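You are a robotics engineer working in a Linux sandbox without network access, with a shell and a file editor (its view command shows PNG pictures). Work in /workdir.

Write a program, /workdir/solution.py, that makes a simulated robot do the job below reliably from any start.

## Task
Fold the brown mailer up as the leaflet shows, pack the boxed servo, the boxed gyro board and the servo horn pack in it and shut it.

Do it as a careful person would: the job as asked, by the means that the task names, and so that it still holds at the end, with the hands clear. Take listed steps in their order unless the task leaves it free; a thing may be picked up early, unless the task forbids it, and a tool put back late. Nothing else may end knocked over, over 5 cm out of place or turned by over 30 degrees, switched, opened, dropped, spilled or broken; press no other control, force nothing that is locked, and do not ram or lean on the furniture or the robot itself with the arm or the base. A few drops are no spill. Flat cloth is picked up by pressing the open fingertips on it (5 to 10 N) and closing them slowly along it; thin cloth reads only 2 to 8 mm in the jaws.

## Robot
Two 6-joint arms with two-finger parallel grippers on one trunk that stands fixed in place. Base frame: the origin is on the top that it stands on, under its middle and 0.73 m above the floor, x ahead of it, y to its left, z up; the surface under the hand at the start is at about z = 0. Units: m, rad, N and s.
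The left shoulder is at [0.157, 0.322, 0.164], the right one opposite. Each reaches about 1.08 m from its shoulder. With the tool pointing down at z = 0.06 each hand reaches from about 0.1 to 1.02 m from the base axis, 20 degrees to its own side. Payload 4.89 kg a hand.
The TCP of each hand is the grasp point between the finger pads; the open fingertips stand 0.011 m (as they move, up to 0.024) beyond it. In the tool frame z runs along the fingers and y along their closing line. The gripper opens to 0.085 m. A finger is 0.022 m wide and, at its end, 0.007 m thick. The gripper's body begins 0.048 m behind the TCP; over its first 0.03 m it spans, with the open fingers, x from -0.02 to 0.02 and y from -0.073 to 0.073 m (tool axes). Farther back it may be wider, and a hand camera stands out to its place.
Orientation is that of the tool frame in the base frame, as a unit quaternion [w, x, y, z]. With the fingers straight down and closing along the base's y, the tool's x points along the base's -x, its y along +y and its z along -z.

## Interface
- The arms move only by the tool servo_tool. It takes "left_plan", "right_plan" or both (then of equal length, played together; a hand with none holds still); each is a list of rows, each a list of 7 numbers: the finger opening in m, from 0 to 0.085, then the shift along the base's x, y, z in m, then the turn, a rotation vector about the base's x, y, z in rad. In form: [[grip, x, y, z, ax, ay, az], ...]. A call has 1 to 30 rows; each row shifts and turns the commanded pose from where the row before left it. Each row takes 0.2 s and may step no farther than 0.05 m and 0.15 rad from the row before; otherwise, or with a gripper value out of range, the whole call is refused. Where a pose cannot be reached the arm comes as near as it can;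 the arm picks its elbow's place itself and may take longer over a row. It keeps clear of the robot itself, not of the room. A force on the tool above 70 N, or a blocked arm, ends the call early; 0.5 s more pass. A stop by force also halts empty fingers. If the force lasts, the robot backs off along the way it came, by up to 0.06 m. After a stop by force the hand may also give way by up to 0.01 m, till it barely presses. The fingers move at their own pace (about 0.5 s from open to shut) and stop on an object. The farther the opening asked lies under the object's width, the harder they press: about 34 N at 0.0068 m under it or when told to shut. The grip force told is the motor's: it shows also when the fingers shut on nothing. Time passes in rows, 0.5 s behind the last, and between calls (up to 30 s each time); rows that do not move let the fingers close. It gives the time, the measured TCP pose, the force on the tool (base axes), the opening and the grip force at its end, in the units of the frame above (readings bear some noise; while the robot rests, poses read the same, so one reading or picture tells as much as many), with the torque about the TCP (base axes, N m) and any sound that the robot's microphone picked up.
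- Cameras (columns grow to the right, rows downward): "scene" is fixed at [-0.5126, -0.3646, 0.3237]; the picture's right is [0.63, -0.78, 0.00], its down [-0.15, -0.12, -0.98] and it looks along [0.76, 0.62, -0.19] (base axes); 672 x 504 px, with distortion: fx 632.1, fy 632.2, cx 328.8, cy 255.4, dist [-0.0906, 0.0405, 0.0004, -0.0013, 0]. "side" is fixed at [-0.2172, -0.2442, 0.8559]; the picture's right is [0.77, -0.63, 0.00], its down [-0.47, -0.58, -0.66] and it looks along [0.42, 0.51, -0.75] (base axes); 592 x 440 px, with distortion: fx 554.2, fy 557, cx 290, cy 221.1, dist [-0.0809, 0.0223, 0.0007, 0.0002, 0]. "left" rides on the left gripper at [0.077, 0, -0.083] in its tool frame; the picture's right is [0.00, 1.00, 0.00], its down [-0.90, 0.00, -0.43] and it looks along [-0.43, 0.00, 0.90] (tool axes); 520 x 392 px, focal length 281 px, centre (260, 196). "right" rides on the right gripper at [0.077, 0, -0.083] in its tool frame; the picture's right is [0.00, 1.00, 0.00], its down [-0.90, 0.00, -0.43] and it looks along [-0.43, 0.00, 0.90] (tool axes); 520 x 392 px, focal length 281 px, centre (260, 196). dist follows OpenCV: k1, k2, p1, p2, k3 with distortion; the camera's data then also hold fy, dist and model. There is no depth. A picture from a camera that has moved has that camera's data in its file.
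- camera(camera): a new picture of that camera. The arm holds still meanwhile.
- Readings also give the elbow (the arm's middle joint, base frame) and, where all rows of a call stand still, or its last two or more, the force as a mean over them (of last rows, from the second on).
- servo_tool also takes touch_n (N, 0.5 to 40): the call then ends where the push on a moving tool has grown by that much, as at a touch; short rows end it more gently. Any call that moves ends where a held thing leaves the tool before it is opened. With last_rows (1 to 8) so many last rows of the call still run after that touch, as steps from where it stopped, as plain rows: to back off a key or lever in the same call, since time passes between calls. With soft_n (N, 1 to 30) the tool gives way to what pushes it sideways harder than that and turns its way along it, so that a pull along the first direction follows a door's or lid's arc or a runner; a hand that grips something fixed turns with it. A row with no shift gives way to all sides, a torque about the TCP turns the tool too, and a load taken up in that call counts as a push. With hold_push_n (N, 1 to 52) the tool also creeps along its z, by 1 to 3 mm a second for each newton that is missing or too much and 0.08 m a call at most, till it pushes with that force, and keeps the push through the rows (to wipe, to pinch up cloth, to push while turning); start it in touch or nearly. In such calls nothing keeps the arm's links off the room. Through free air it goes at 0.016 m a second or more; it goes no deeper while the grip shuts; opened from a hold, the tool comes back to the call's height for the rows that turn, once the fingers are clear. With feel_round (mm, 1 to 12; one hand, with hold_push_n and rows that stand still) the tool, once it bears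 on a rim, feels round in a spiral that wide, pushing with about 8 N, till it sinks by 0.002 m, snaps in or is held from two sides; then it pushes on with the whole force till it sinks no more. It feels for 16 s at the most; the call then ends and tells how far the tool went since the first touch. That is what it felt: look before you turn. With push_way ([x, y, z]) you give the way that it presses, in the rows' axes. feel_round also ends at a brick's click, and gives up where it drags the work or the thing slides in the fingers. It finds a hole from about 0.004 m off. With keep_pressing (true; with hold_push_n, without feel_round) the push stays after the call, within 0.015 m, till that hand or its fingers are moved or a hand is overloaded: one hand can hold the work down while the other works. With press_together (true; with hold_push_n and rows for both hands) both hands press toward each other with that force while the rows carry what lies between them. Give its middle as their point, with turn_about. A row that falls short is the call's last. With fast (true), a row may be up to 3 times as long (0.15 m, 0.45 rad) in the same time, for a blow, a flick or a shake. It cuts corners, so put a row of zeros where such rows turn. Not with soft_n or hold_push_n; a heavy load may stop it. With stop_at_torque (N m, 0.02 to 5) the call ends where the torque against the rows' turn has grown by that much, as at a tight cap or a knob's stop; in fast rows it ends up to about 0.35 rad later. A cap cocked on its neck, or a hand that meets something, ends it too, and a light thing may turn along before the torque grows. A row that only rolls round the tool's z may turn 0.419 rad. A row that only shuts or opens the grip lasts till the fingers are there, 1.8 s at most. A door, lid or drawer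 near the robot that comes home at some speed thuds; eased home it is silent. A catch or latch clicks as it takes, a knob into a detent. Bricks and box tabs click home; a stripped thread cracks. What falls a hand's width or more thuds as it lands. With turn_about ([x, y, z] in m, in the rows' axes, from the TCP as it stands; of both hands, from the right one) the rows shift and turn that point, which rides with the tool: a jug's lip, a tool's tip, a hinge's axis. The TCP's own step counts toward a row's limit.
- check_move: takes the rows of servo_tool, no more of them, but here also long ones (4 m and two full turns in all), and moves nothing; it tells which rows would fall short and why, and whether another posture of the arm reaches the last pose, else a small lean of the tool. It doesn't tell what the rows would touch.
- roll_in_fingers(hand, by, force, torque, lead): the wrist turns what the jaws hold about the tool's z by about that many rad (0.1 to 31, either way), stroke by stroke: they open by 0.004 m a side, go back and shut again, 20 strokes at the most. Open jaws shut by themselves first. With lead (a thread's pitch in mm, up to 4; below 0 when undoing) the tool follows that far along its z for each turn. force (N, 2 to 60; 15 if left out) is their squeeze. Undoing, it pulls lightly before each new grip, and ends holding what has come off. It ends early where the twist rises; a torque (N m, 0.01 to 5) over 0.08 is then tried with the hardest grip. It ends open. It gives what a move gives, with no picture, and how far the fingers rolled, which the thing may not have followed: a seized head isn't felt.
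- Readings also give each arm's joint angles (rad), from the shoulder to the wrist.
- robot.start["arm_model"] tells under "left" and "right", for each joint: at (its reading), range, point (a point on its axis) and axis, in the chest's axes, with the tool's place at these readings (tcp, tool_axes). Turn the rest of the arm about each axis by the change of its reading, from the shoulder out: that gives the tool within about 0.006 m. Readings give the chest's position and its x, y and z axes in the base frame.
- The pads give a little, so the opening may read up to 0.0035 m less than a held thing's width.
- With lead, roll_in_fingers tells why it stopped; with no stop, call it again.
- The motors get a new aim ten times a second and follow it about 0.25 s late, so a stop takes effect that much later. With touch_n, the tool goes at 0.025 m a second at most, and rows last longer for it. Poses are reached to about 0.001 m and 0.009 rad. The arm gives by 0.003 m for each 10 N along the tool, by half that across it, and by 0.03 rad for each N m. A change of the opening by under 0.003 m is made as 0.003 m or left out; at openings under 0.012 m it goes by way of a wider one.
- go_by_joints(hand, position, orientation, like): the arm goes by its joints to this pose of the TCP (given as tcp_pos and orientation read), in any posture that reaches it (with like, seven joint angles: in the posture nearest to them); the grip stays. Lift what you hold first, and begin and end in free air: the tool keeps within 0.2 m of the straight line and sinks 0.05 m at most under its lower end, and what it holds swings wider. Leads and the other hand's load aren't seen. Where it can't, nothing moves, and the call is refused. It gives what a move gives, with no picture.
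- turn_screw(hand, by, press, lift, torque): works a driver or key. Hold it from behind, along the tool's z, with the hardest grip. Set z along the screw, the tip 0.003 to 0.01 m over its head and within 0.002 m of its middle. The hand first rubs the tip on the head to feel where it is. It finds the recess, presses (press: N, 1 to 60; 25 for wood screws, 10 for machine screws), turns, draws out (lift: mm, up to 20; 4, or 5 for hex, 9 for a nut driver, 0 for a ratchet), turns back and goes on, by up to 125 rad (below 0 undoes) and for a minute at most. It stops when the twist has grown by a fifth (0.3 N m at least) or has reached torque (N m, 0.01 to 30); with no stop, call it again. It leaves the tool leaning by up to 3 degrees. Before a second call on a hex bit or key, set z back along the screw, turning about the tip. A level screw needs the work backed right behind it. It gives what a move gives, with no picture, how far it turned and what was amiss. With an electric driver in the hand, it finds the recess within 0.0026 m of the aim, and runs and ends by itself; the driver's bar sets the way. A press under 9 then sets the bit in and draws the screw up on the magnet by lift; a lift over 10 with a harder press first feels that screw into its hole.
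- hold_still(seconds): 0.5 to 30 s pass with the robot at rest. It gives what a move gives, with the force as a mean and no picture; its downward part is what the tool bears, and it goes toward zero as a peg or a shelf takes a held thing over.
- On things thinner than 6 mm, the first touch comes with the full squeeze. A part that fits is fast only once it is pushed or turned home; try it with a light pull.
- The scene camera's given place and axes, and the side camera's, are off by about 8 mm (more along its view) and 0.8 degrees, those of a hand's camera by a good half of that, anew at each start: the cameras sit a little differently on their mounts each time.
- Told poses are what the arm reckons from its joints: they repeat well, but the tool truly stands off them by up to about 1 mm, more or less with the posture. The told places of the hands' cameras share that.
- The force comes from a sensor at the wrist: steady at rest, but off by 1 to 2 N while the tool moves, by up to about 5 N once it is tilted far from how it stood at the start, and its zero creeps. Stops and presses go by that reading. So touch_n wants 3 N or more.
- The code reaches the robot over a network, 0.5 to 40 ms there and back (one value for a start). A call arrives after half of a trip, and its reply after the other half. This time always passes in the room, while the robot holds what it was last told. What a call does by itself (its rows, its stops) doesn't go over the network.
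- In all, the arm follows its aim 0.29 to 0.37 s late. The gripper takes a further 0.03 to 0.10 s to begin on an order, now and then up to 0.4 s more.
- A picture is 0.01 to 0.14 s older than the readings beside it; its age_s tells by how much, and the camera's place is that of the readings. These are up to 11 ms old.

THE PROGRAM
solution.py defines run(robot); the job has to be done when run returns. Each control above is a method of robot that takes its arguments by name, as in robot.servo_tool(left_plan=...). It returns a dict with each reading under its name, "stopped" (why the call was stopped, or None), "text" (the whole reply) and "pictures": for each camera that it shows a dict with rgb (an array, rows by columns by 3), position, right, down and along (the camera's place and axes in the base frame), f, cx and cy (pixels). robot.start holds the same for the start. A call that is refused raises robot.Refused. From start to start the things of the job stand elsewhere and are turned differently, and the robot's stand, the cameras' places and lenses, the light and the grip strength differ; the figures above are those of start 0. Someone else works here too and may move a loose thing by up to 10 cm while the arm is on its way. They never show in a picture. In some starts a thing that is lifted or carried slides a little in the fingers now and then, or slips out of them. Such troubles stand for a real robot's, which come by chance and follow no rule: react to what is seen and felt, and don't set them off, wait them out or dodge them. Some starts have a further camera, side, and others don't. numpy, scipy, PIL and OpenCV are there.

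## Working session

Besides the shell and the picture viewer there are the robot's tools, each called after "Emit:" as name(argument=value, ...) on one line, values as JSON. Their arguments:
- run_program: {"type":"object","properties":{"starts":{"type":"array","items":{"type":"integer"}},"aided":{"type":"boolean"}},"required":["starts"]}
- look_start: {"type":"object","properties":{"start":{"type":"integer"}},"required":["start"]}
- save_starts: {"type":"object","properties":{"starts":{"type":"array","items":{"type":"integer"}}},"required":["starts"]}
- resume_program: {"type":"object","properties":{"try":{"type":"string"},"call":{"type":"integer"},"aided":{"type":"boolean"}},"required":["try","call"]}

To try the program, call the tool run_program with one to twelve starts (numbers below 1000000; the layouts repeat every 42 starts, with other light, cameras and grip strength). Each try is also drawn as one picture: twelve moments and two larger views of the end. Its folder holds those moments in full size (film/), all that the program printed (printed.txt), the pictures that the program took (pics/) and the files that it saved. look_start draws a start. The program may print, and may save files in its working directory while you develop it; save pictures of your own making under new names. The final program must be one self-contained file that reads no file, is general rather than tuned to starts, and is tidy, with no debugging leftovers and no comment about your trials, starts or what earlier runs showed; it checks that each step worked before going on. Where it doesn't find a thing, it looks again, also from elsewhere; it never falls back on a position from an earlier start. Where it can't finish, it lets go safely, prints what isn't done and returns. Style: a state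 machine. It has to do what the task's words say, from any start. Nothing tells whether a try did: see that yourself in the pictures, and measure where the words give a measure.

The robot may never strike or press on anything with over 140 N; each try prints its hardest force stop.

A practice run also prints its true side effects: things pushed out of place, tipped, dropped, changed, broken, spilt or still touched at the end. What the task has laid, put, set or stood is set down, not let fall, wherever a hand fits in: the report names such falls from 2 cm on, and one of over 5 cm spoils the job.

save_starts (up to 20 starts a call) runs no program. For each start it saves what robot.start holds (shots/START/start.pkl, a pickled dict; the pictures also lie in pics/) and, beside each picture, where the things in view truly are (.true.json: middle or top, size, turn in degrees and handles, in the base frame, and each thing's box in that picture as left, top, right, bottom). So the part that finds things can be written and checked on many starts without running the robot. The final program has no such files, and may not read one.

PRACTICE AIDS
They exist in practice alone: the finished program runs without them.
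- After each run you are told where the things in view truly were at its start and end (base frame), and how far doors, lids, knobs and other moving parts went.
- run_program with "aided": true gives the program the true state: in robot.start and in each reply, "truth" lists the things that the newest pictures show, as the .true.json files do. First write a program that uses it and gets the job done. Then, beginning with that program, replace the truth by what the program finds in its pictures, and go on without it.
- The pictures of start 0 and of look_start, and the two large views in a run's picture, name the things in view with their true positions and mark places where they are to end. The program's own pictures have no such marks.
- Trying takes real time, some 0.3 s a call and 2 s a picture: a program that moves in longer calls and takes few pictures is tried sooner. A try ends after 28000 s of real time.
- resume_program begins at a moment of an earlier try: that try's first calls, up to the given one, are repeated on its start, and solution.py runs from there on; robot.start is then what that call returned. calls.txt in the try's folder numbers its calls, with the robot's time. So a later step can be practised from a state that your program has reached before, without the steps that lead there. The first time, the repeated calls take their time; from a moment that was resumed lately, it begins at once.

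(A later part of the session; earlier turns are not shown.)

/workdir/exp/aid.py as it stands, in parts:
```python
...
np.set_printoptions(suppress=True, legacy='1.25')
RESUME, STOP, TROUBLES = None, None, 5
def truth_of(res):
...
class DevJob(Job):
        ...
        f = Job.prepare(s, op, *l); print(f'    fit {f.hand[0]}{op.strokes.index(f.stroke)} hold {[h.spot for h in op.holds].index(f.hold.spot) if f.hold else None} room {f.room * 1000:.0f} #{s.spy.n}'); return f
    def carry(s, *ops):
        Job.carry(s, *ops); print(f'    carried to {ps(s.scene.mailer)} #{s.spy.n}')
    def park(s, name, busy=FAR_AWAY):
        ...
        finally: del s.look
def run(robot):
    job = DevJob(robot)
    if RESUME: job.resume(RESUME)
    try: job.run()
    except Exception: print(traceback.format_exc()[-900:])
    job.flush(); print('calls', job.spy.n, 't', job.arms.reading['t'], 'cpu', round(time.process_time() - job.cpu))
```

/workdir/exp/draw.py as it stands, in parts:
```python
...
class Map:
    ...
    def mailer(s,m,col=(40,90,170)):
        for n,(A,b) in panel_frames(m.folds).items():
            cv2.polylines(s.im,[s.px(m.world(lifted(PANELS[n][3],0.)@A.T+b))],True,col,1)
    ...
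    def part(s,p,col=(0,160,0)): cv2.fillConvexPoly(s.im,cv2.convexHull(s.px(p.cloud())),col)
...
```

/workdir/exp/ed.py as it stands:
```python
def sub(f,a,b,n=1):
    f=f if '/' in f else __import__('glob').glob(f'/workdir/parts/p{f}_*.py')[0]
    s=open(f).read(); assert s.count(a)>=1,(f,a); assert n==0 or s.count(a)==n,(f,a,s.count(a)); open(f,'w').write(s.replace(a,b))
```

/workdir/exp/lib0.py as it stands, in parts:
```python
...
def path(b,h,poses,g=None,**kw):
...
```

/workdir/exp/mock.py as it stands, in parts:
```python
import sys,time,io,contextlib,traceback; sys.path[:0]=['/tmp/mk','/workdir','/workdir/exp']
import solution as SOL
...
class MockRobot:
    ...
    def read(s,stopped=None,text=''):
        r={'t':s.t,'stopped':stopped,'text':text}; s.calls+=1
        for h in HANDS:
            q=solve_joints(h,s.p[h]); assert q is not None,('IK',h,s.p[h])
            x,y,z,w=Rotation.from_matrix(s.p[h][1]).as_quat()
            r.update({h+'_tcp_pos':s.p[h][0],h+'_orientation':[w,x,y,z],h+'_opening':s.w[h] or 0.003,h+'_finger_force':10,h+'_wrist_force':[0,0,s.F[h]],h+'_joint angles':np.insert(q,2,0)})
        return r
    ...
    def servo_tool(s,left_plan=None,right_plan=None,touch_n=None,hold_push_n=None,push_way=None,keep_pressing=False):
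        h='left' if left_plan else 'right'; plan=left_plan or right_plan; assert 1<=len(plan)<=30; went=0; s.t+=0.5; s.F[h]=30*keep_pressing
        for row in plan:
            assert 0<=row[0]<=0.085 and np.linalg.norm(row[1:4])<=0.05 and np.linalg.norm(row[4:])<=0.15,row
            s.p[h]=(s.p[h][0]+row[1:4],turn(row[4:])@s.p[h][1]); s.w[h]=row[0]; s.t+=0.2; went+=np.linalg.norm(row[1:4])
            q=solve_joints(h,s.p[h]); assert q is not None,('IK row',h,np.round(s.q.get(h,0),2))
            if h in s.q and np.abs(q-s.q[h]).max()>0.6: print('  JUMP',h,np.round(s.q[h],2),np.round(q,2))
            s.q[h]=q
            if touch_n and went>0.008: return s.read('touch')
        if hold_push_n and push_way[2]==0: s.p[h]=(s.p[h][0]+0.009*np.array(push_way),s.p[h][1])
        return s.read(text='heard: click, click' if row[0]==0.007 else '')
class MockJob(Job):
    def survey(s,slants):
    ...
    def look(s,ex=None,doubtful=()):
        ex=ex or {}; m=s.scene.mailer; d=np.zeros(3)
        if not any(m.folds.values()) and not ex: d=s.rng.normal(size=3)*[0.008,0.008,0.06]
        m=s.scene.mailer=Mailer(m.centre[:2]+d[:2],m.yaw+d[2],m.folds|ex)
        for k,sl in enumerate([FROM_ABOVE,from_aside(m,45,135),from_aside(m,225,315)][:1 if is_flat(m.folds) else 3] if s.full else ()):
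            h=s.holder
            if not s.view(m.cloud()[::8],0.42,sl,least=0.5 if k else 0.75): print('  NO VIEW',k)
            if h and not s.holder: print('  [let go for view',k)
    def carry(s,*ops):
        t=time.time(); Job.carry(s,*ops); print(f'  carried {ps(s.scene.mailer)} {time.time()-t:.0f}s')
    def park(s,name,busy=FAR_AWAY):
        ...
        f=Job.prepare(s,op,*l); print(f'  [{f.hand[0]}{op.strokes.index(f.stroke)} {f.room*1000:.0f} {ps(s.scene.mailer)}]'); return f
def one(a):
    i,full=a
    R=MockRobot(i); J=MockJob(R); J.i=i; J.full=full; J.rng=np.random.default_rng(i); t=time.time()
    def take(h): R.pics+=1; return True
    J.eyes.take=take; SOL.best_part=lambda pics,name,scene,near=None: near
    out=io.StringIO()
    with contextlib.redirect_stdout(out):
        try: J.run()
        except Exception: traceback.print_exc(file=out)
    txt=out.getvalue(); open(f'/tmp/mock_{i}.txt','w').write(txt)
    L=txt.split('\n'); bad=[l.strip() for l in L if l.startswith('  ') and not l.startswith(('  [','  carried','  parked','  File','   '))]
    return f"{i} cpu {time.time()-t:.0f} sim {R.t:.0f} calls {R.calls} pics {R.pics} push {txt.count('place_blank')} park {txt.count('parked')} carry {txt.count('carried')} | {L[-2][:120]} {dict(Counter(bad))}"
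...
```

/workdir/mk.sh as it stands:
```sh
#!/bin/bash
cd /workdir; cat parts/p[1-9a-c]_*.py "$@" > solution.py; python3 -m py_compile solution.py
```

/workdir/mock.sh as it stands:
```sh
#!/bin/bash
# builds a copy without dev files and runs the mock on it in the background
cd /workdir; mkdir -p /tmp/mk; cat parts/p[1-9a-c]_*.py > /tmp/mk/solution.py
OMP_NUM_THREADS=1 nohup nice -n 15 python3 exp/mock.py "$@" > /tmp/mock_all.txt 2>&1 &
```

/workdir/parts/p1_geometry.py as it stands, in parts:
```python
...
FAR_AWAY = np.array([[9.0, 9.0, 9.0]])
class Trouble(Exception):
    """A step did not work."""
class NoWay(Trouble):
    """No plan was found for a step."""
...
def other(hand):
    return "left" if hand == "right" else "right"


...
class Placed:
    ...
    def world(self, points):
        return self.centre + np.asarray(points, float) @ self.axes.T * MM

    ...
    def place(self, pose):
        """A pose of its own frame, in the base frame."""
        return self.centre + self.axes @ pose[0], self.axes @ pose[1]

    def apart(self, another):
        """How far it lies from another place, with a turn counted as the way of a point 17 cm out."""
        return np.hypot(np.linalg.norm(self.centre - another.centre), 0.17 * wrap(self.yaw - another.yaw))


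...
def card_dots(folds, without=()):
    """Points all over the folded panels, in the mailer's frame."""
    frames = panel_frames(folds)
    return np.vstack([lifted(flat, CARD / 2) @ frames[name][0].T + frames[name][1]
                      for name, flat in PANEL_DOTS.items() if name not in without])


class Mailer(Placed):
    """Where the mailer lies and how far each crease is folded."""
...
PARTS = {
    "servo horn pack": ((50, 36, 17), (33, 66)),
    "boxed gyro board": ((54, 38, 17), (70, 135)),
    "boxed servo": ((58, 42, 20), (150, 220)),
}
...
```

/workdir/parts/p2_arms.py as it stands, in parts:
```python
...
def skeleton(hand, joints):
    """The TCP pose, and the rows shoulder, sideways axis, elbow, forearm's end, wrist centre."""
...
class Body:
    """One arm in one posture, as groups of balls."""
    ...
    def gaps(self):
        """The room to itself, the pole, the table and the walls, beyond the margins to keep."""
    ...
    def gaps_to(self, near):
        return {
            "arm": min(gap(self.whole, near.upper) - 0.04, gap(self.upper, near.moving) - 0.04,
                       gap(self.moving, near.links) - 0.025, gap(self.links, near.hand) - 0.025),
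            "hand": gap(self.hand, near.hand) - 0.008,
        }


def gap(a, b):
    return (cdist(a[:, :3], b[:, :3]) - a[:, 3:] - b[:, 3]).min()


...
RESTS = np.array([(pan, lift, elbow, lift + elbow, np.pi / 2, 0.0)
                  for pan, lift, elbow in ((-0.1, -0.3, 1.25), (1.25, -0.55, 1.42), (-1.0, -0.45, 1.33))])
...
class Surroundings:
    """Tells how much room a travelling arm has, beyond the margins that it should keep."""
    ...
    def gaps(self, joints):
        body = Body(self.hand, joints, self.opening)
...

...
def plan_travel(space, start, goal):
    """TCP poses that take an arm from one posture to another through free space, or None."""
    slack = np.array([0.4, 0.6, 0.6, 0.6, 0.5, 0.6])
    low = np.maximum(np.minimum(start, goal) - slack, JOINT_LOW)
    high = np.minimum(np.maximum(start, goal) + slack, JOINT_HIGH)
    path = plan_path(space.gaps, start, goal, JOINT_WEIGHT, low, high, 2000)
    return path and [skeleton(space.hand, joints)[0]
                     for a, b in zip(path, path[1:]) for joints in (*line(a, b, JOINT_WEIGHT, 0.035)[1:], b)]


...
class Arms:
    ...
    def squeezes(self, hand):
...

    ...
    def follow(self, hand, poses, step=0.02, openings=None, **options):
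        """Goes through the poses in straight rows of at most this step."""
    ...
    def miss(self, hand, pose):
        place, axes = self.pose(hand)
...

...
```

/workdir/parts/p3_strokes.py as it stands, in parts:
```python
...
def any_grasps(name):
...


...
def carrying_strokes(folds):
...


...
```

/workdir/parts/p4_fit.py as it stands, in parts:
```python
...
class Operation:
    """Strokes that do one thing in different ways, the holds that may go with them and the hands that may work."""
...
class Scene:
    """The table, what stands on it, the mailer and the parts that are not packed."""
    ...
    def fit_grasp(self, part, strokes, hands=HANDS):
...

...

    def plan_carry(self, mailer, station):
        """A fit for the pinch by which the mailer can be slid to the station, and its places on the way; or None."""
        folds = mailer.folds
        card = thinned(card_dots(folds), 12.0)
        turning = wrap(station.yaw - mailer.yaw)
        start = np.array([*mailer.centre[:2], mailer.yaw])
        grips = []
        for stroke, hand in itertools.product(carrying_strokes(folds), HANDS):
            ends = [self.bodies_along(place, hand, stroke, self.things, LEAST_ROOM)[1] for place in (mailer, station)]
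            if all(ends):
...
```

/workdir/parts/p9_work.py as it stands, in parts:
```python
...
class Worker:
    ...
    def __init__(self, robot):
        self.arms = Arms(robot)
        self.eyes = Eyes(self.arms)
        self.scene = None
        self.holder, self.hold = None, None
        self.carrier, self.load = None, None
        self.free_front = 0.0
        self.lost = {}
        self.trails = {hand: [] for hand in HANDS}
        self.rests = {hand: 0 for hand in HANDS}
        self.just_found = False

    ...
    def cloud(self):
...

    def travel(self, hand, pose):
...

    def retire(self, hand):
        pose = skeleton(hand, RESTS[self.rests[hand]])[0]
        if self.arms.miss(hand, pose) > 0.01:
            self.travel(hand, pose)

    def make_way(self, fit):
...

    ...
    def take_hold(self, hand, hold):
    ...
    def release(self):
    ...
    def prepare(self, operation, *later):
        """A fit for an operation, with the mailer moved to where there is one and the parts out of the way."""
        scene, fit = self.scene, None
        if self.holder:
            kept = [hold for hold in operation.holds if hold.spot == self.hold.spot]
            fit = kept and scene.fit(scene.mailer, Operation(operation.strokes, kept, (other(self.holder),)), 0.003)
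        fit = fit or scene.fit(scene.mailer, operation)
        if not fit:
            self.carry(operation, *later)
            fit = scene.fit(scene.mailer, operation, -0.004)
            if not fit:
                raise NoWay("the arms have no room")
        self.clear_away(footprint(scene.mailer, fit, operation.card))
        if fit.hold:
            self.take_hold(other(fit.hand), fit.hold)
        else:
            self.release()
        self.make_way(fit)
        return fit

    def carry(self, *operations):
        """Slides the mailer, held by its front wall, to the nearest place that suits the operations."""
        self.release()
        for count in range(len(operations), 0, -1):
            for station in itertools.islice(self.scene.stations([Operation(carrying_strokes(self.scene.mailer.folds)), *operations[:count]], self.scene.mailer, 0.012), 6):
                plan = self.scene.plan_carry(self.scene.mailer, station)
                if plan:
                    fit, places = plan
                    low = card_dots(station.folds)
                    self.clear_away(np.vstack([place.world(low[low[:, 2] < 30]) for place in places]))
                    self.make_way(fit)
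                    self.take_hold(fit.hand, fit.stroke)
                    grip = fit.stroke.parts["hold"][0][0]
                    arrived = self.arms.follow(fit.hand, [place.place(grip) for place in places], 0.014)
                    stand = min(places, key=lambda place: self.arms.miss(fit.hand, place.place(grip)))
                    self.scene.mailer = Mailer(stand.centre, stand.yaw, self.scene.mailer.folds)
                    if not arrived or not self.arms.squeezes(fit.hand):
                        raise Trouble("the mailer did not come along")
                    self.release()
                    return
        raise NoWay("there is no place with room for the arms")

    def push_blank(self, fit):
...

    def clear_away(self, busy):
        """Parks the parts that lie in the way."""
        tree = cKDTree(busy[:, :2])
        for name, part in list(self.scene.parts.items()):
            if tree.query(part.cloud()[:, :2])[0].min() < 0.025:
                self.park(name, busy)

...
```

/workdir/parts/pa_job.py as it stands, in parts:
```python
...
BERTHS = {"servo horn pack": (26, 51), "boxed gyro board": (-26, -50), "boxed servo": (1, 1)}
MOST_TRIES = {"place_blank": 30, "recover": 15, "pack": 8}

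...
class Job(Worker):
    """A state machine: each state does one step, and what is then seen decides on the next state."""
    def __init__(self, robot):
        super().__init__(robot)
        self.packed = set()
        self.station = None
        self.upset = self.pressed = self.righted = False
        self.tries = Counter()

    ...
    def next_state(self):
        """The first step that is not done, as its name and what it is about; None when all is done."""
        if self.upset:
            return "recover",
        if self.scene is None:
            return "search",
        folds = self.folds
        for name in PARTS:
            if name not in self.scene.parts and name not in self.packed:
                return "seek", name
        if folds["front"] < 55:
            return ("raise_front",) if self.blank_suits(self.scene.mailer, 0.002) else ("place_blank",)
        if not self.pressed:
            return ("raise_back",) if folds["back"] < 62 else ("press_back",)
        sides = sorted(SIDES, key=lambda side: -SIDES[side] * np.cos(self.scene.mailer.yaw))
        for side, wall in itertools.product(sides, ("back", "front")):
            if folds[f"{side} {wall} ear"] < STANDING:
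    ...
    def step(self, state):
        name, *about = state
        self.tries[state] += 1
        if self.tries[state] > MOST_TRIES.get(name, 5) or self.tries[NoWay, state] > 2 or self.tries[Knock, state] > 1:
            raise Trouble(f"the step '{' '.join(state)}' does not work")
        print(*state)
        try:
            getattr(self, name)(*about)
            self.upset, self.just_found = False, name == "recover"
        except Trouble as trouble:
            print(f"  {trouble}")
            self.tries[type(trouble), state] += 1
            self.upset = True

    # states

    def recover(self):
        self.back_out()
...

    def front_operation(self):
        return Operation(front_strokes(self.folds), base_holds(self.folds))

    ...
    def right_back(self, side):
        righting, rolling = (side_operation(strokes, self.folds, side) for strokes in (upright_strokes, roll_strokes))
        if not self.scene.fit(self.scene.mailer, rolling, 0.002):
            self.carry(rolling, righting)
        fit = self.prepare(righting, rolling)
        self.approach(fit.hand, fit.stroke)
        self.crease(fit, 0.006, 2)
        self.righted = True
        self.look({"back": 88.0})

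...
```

```bash
cd /workdir && python3 - <<'EOF'
import sys; sys.path.insert(0,'/workdir/exp')
from ed import sub
sub('/workdir/exp/mock.py','''def one(a):
''','''_pt=SOL.plan_travel; CUR=[0,0]
def plan_travel(space,a,b):
    t=time.time(); r=_pt(space,a,b)
    if r is None or time.time()-t>5:
        import pickle; CUR[1]+=1; pickle.dump((space.hand,space.opening,space.neighbour.joints,space.neighbour.hand,space.tree.data,space.margin,a,b),open(f'/tmp/travel_{CUR[0]}_{CUR[1]}_{"ok" if r else "no"}.pkl','wb'))
    return r
SOL.plan_travel=plan_travel
def one(a):
    CUR[0]=a[0]
''')
EOF
sleep 400; cat /tmp/mock_all.txt
```

```text
1 cpu 184 sim 881 calls 319 pics 42 push 0 park 3 carry 6 | The mailer is packed and shut. {}
4 cpu 115 sim 43 calls 16 pics 1 push 4 park 1 carry 0 | The mailer is not finished: the step 'place_blank' does not work. Packed so far: nothing. {'the boxed gyro board cannot be moved': 3}
5 cpu 86 sim 11 calls 4 pics 0 push 4 park 0 carry 0 | The mailer is not finished: the step 'place_blank' does not work. Packed so far: nothing. {'the servo horn pack cannot be moved': 3}
11 cpu 221 sim 1023 calls 357 pics 45 push 3 park 3 carry 7 | The mailer is packed and shut. {}
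15 cpu 251 sim 921 calls 334 pics 44 push 2 park 2 carry 5 | The mailer is packed and shut. {'there is no free way for the right hand': 1}
20 cpu 240 sim 986 calls 351 pics 45 push 1 park 5 carry 5 | The mailer is packed and shut. {}
21 cpu 221 sim 949 calls 335 pics 44 push 3 park 2 carry 6 | The mailer is packed and shut. {}
23 cpu 187 sim 940 calls 336 pics 43 push 0 park 3 carry 8 | The mailer is packed and shut. {}
29 cpu 184 sim 965 calls 340 pics 44 push 2 park 3 carry 5 | The mailer is packed and shut. {}
```

```bash
cd /workdir && python3 - <<'EOF'
import sys; sys.path.insert(0,'/workdir/exp')
from ed import sub
sub('9','''        scene, fit = self.scene, None
        if self.holder:
''','''        scene, fit, self.wanted = self.scene, None, (operation, *later)
        if self.holder:
''')
sub('9','''        self.lost = {}
''','''        self.lost = {}
        self.wanted = ()
''')
sub('9','''    def carry(self, *operations):
        """Slides the mailer, held by its front wall, to the nearest place that suits the operations."""
        self.release()
        for count in range(len(operations), 0, -1):
            for station in itertools.islice(self.scene.stations([Operation(carrying_strokes(self.scene.mailer.folds)), *operations[:count]], self.scene.mailer, 0.012), 6):
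                plan = self.scene.plan_carry(self.scene.mailer, station)
                if plan:
                    fit, places = plan
                    low = card_dots(station.folds)
                    self.clear_away(np.vstack([place.world(low[low[:, 2] < 30]) for place in places]))
                    self.make_way(fit)
                    self.take_hold(fit.hand, fit.stroke)
                    grip = fit.stroke.parts["hold"][0][0]
                    arrived = self.arms.follow(fit.hand, [place.place(grip) for place in places], 0.014)
                    stand = min(places, key=lambda place: self.arms.miss(fit.hand, place.place(grip)))
                    self.scene.mailer = Mailer(stand.centre, stand.yaw, self.scene.mailer.folds)
                    if not arrived or not self.arms.squeezes(fit.hand):
                        raise Trouble("the mailer did not come along")
                    self.release()
                    return
        raise NoWay("there is no place with room for the arms")
''','''    def carry(self, operations, elsewhere=False):
        """Slides the mailer, held by its front wall, to the nearest place that suits the operations."""
        self.release()
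        scene = self.scene
        jammed = [part for part in scene.parts.values() if not scene.fit_grasp(part, any_grasps(part.name))]
        plan = scene.beset_by(jammed).plan_move(operations, jammed, 0.07 * elsewhere)
        if plan is None:
            raise NoWay("there is no place with room for the arms")
        fit, places = plan
        low = card_dots(scene.mailer.folds)
        self.clear_away(np.vstack([place.world(low[low[:, 2] < 30]) for place in places]), jammed)
        self.make_way(fit)
        self.take_hold(fit.hand, fit.stroke)
        grip = fit.stroke.parts["hold"][0][0]
        arrived = self.arms.follow(fit.hand, [place.place(grip) for place in places], 0.014)
        stand = min(places, key=lambda place: self.arms.miss(fit.hand, place.place(grip)))
        scene.mailer = Mailer(stand.centre, stand.yaw, scene.mailer.folds)
        if not arrived or not self.arms.squeezes(fit.hand):
            raise Trouble("the mailer did not come along")
        self.release()
''')
sub('9','''            self.carry(operation, *later)
''','''            self.carry(self.wanted)
''')
sub('9','''    def clear_away(self, busy):
''','''    def clear_away(self, busy, spared=()):
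''')
sub('9','''            if tree.query(part.cloud()[:, :2])[0].min() < 0.025:
''','''            if part not in spared and tree.query(part.cloud()[:, :2])[0].min() < 0.025:
''')
sub('a','''            self.carry(rolling, righting)
''','''            self.carry([rolling, righting])
''')
sub('4','''    def plan_carry(self, mailer, station):
''','''    def beset_by(self, parts):
        """The same scene with these parts as fixed obstacles."""
        return Scene((self.low, self.high), np.vstack([self.obstacles, *(part.cloud() for part in parts)]), self.mailer)

    def plan_move(self, operations, parts, least_way):
        """A carry to a place well away from the parts that suits the first operation and, if it can be, the later ones."""
        spots = np.vstack([FAR_AWAY, *(part.cloud() for part in parts)])[:, :2]
        for count in range(len(operations), 0, -1) or [0]:
            stations = (station for station in self.stations([Operation(carrying_strokes(self.mailer.folds)), *operations[:count]], self.mailer, 0.012)
                        if station.apart(self.mailer) >= least_way and cdist(station.cloud()[:, :2], spots).min() > 0.06)
            for station in itertools.islice(stations, 6):
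                if plan := self.plan_carry(self.mailer, station):
                    return plan
        return None

    def plan_carry(self, mailer, station):
''')
sub('a','''        folds = self.folds
        for name in PARTS:
''','''        if self.cramped:
            return "shift_mailer",
        folds = self.folds
        for name in PARTS:
''')
sub('a','''self.upset = self.pressed = self.righted = False''','''self.upset = self.cramped = self.pressed = self.righted = False''')
sub('a','''self.tries[NoWay, state] > 2''','''self.tries[NoWay, state] > 3''')
sub('a','''            self.upset = True

''','''            self.upset = True
            if isinstance(trouble, NoWay) and name != "recover" and self.tries[NoWay, state] > 1:
                self.cramped = bool(self.scene) and self.folds["front"] > 55

''')
sub('a','''    def front_operation(self):
''','''    def shift_mailer(self):
        """Tries another place for the mailer, where the arms found no way at this one."""
        self.cramped = False
        self.carry(self.wanted, elsewhere=True)
        self.look()

    def front_operation(self):
''')
sub('a','''MOST_TRIES = {"place_blank": 30, "recover": 15, "pack": 8}''','''MOST_TRIES = {"place_blank": 30, "recover": 25, "pack": 10, "seek": 8}''')
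sub('/workdir/exp/aid.py','''    def carry(s, *ops):
        Job.carry(s, *ops);''','''    def carry(s, *ops, **k):
        Job.carry(s, *ops, **k);''')
sub('/workdir/exp/mock.py','''    def carry(s,*ops):
        t=time.time(); Job.carry(s,*ops);''','''    def carry(s,*ops,**k):
        t=time.time(); Job.carry(s,*ops,**k);''')
EOF
sleep 120; cat /tmp/mock_all.txt | tail -3
```

```text
29 cpu 184 sim 965 calls 340 pics 44 push 2 park 3 carry 5 | The mailer is packed and shut. {}
31 cpu 255 sim 730 calls 258 pics 33 push 2 park 2 carry 5 | The mailer is not finished: the step 'pack boxed servo' does not work. Packed so far: boxed gyro board, servo horn pack. {'there is no free way for the right hand': 3}
33 cpu 214 sim 960 calls 341 pics 44 push 2 park 3 carry 6 | The mailer is packed and shut. {}
```

```bash
cd /workdir && sleep 60; cat /tmp/mock_all.txt | tail -1; pkill -f exp/mock.py; ./mk.sh; python3 -c "import solution"; ./mock.sh 31 41 30 5 4 3; sleep 480; cat /tmp/mock_all.txt; ls /tmp/travel_*
```

```text
35 cpu 203 sim 996 calls 352 pics 45 push 2 park 4 carry 6 | The mailer is packed and shut. {}
31 cpu 214 sim 933 calls 328 pics 44 push 2 park 2 carry 7 | The mailer is packed and shut. {'there is no free way for the right hand': 2}
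41 cpu 160 sim 693 calls 254 pics 31 push 3 park 2 carry 6 | While clearing off, there is no free way for the right hand. {'there is no free way for the right hand': 5}
30 cpu 87 sim 921 calls 327 pics 42 push 1 park 2 carry 7 | The mailer is packed and shut. {}
5 cpu 158 sim 933 calls 330 pics 44 push 2 park 2 carry 7 | The mailer is packed and shut. {}
4 cpu 203 sim 937 calls 336 pics 45 push 3 park 2 carry 7 | The mailer is packed and shut. {}
/tmp/travel_31_1_no.pkl
/tmp/travel_31_2_no.pkl
/tmp/travel_41_1_no.pkl
/tmp/travel_41_2_no.pkl
/tmp/travel_41_3_no.pkl
/tmp/travel_41_4_no.pkl
/tmp/travel_41_5_no.pkl
/tmp/travel_41_6_no.pkl
```

```bash
cd /workdir && cat > exp/tv.py <<'EOF'
import sys,pickle,time; sys.path[:0]=['/workdir','/workdir/exp']
from draw import *
def load(f):
    hand,op,nj,nh,cloud,margin,a,b=pickle.load(open(f,'rb')); N=Body(other(hand),nj,0.085); return Surroundings(hand,op,N,cloud,margin),a,b,cloud
if __name__=='__main__':
  for f in sys.argv[1:]:
    sp,a,b,cloud=load(f); print(f,sp.hand,sp.opening,sp.margin,'nb',np.round(sp.neighbour.joints,2))
    for q in (a,b): print('  ',np.round(q,2),np.round(skeleton(sp.hand,q)[0][0],3),{k:round(v*1000) for k,v in sp.gaps(q).items() if v<0.02})
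    print('  ',[min((round(v*1000),k) for k,v in sp.gaps(q).items()) for q in np.linspace(a,b,12)])
EOF
python3 exp/tv.py /tmp/travel_31* /tmp/travel_41_[12]*; tail -22 /tmp/mock_41.txt; tail -25 /tmp/mock_31.txt
```

```text
/tmp/travel_31_1_no.pkl right 0.066 0.02 nb [-0.1  -0.3   1.25  0.95  1.57  0.  ]
   [ 0.32 -0.17  2.32  2.06  1.47 -2.3 ] [ 0.326 -0.163  0.119] {'things': -1}
   [-1.87 -0.16  2.4   2.37  1.53 -0.3 ] [ 0.089 -0.818  0.114] {}
   [(-1, 'things'), (18, 'things'), (45, 'things'), (31, 'things'), (6, 'things'), (-5, 'things'), (2, 'things'), (24, 'things'), (53, 'joints'), (52, 'joints'), (51, 'joints'), (32, 'things')]
/tmp/travel_31_2_no.pkl right 0.066 0.02 nb [-0.1  -0.3   1.25  0.95  1.57  0.  ]
   [ 0.32 -0.17  2.32  2.06  1.47 -2.3 ] [ 0.326 -0.163  0.119] {'things': -1}
   [-1.87 -0.16  2.4   2.37  1.53 -0.3 ] [ 0.089 -0.818  0.114] {}
   [(-1, 'things'), (18, 'things'), (45, 'things'), (31, 'things'), (6, 'things'), (-5, 'things'), (2, 'things'), (24, 'things'), (53, 'joints'), (52, 'joints'), (51, 'joints'), (32, 'things')]
/tmp/travel_41_1_no.pkl right 0.04 0.02 nb [1.31 0.46 1.62 2.08 1.71 1.59]
   [ 1.25 -0.55  1.42  0.87  1.57 -0.  ] [-0.011 -0.209  0.537] {}
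   [-0.1  -0.3   1.25  0.95  1.57 -0.  ] [ 0.365 -0.316  0.556] {'arm': -70}
   [(34, 'room'), (19, 'room'), (10, 'room'), (3, 'arm'), (-12, 'arm'), (-29, 'arm'), (-47, 'arm'), (-64, 'arm'), (-78, 'arm'), (-85, 'arm'), (-82, 'arm'), (-70, 'arm')]
/tmp/travel_41_2_no.pkl right 0.04 0.02 nb [1.31 0.46 1.62 2.08 1.71 1.59]
   [ 1.25 -0.55  1.42  0.87  1.57 -0.  ] [-0.011 -0.209  0.537] {}
   [-0.1  -0.3   1.25  0.95  1.57 -0.  ] [ 0.365 -0.316  0.556] {'arm': -70}
   [(34, 'room'), (19, 'room'), (10, 'room'), (3, 'arm'), (-12, 'arm'), (-29, 'arm'), (-47, 'arm'), (-64, 'arm'), (-78, 'arm'), (-85, 'arm'), (-82, 'arm'), (-70, 'arm')]
  [r2 14 (0.28,-0.12,315)]
roll_side right
  [r0 14 (0.28,-0.12,315)]
lift_side left
  carried (0.32,-0.12,315) 4s
  [l0 8 (0.32,-0.12,315)]
roll_side left
  [l1 14 (0.32,-0.12,315)]
pack servo horn pack
  carried (0.36,-0.08,285) 2s
  [l0 14 (0.36,-0.08,285)]
  there is no free way for the right hand
recover
  there is no free way for the right hand
recover
  there is no free way for the right hand
recover
  there is no free way for the right hand
recover
  there is no free way for the right hand
The mailer is not finished: the step 'recover' does not work. Packed so far: nothing.
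While clearing off, there is no free way for the right hand.
  [r0 8 (0.32,-0.16,60)]
pack boxed gyro board
  [r0 9 (0.32,-0.16,60)]
pack boxed servo
  [r0 8 (0.32,-0.16,60)]
  there is no free way for the right hand
recover
pack boxed servo
  [r0 8 (0.32,-0.16,60)]
  there is no free way for the right hand
recover
shift_mailer
  carried (0.28,-0.12,45) 1s
pack boxed servo
  [r0 14 (0.28,-0.12,45)]
fold_wing right
  [l0 14 (0.28,-0.12,45)]
fold_wing left
  carried (0.36,0.00,30) 9s
  [r0 14 (0.36,0.00,30)]
bend_flap
  [l0 14 (0.36,0.00,30)]
shut_lid
  [l2 0 (0.36,0.00,30)]
The mailer is packed and shut.
```

```bash
cd /workdir && python3 - <<'EOF'
import sys; sys.path.insert(0,'/workdir/exp')
from ed import sub
sub('2','''    """TCP poses that take an arm from one posture to another through free space, or None."""
''','''    """TCP poses that take an arm from one posture to another through free space, or None."""
    if min(Body(space.hand, goal, space.opening).gaps_to(space.neighbour).values()) < -0.008:
        return None
''')
sub('9','''    def retire(self, hand):
        pose = skeleton(hand, RESTS[self.rests[hand]])[0]
        if self.arms.miss(hand, pose) > 0.01:
            self.travel(hand, pose)
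''','''    def rest(self, hand):
        pose = skeleton(hand, RESTS[self.rests[hand]])[0]
        if self.arms.miss(hand, pose) > 0.01:
            self.travel(hand, pose)

    def retire(self, hand):
        """Takes a hand to its waiting posture; where the other one bars the way, that one draws back first."""
        try:
            self.rest(hand)
        except NoWay:
            self.rests[other(hand)] = 0
            self.rest(other(hand))
            self.rest(hand)
''')
sub('/workdir/exp/mock.py','''            s.q[h]=q
''','''            s.q[h]=q
            if np.linalg.norm(row[1:4])>0.02 and other(h) in s.q:
                B=Body(h,q,row[0]); g=gap(B.whole,Body(other(h),s.q[other(h)],s.w[other(h)]).whole)
                if g<0.003: print('  ARMS',round(g*1000,-1))
''')
EOF
cat /tmp/mock_all.txt | tail -1;  pkill -f exp/mock.py; rm /tmp/travel_*; ./mk.sh; python3 -c "import solution"; ./mock.sh full 41 23 ; sleep 300; cat /tmp/mock_all.txt
```

```text
4 cpu 203 sim 937 calls 336 pics 45 push 3 park 2 carry 7 | The mailer is packed and shut. {}
41 cpu 103 sim 1407 calls 457 pics 124 push 3 park 2 carry 7 | The mailer is packed and shut. {}
23 cpu 168 sim 1385 calls 444 pics 119 push 0 park 3 carry 8 | The mailer is packed and shut. {}
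```

```bash
cd /workdir && python3 - <<'EOF'
import sys; sys.path.insert(0,'/workdir/exp')
from ed import sub
sub('/workdir/exp/aid.py','''def run(robot):
    job = DevJob(robot)
''','''def run(robot):
    import contextlib
    with open('out.txt', 'w', buffering=1) as f, contextlib.redirect_stdout(f): dev_run(robot)
    L = open('out.txt').read().split('\\n'); print('\\n'.join([l[:90] for l in L if l.startswith('  ') and not l.startswith('   ')][:8] + [l[:150] for l in L[-3:]]))
def dev_run(robot):
    job = DevJob(robot)
''')
sub('/workdir/exp/aid.py',"RESUME, STOP, TROUBLES = None, None, 5","RESUME, STOP, TROUBLES = None, None, 8")
EOF
./mk.sh exp/aid.py; python3 -c "import solution"
```

```text
(no output)
```

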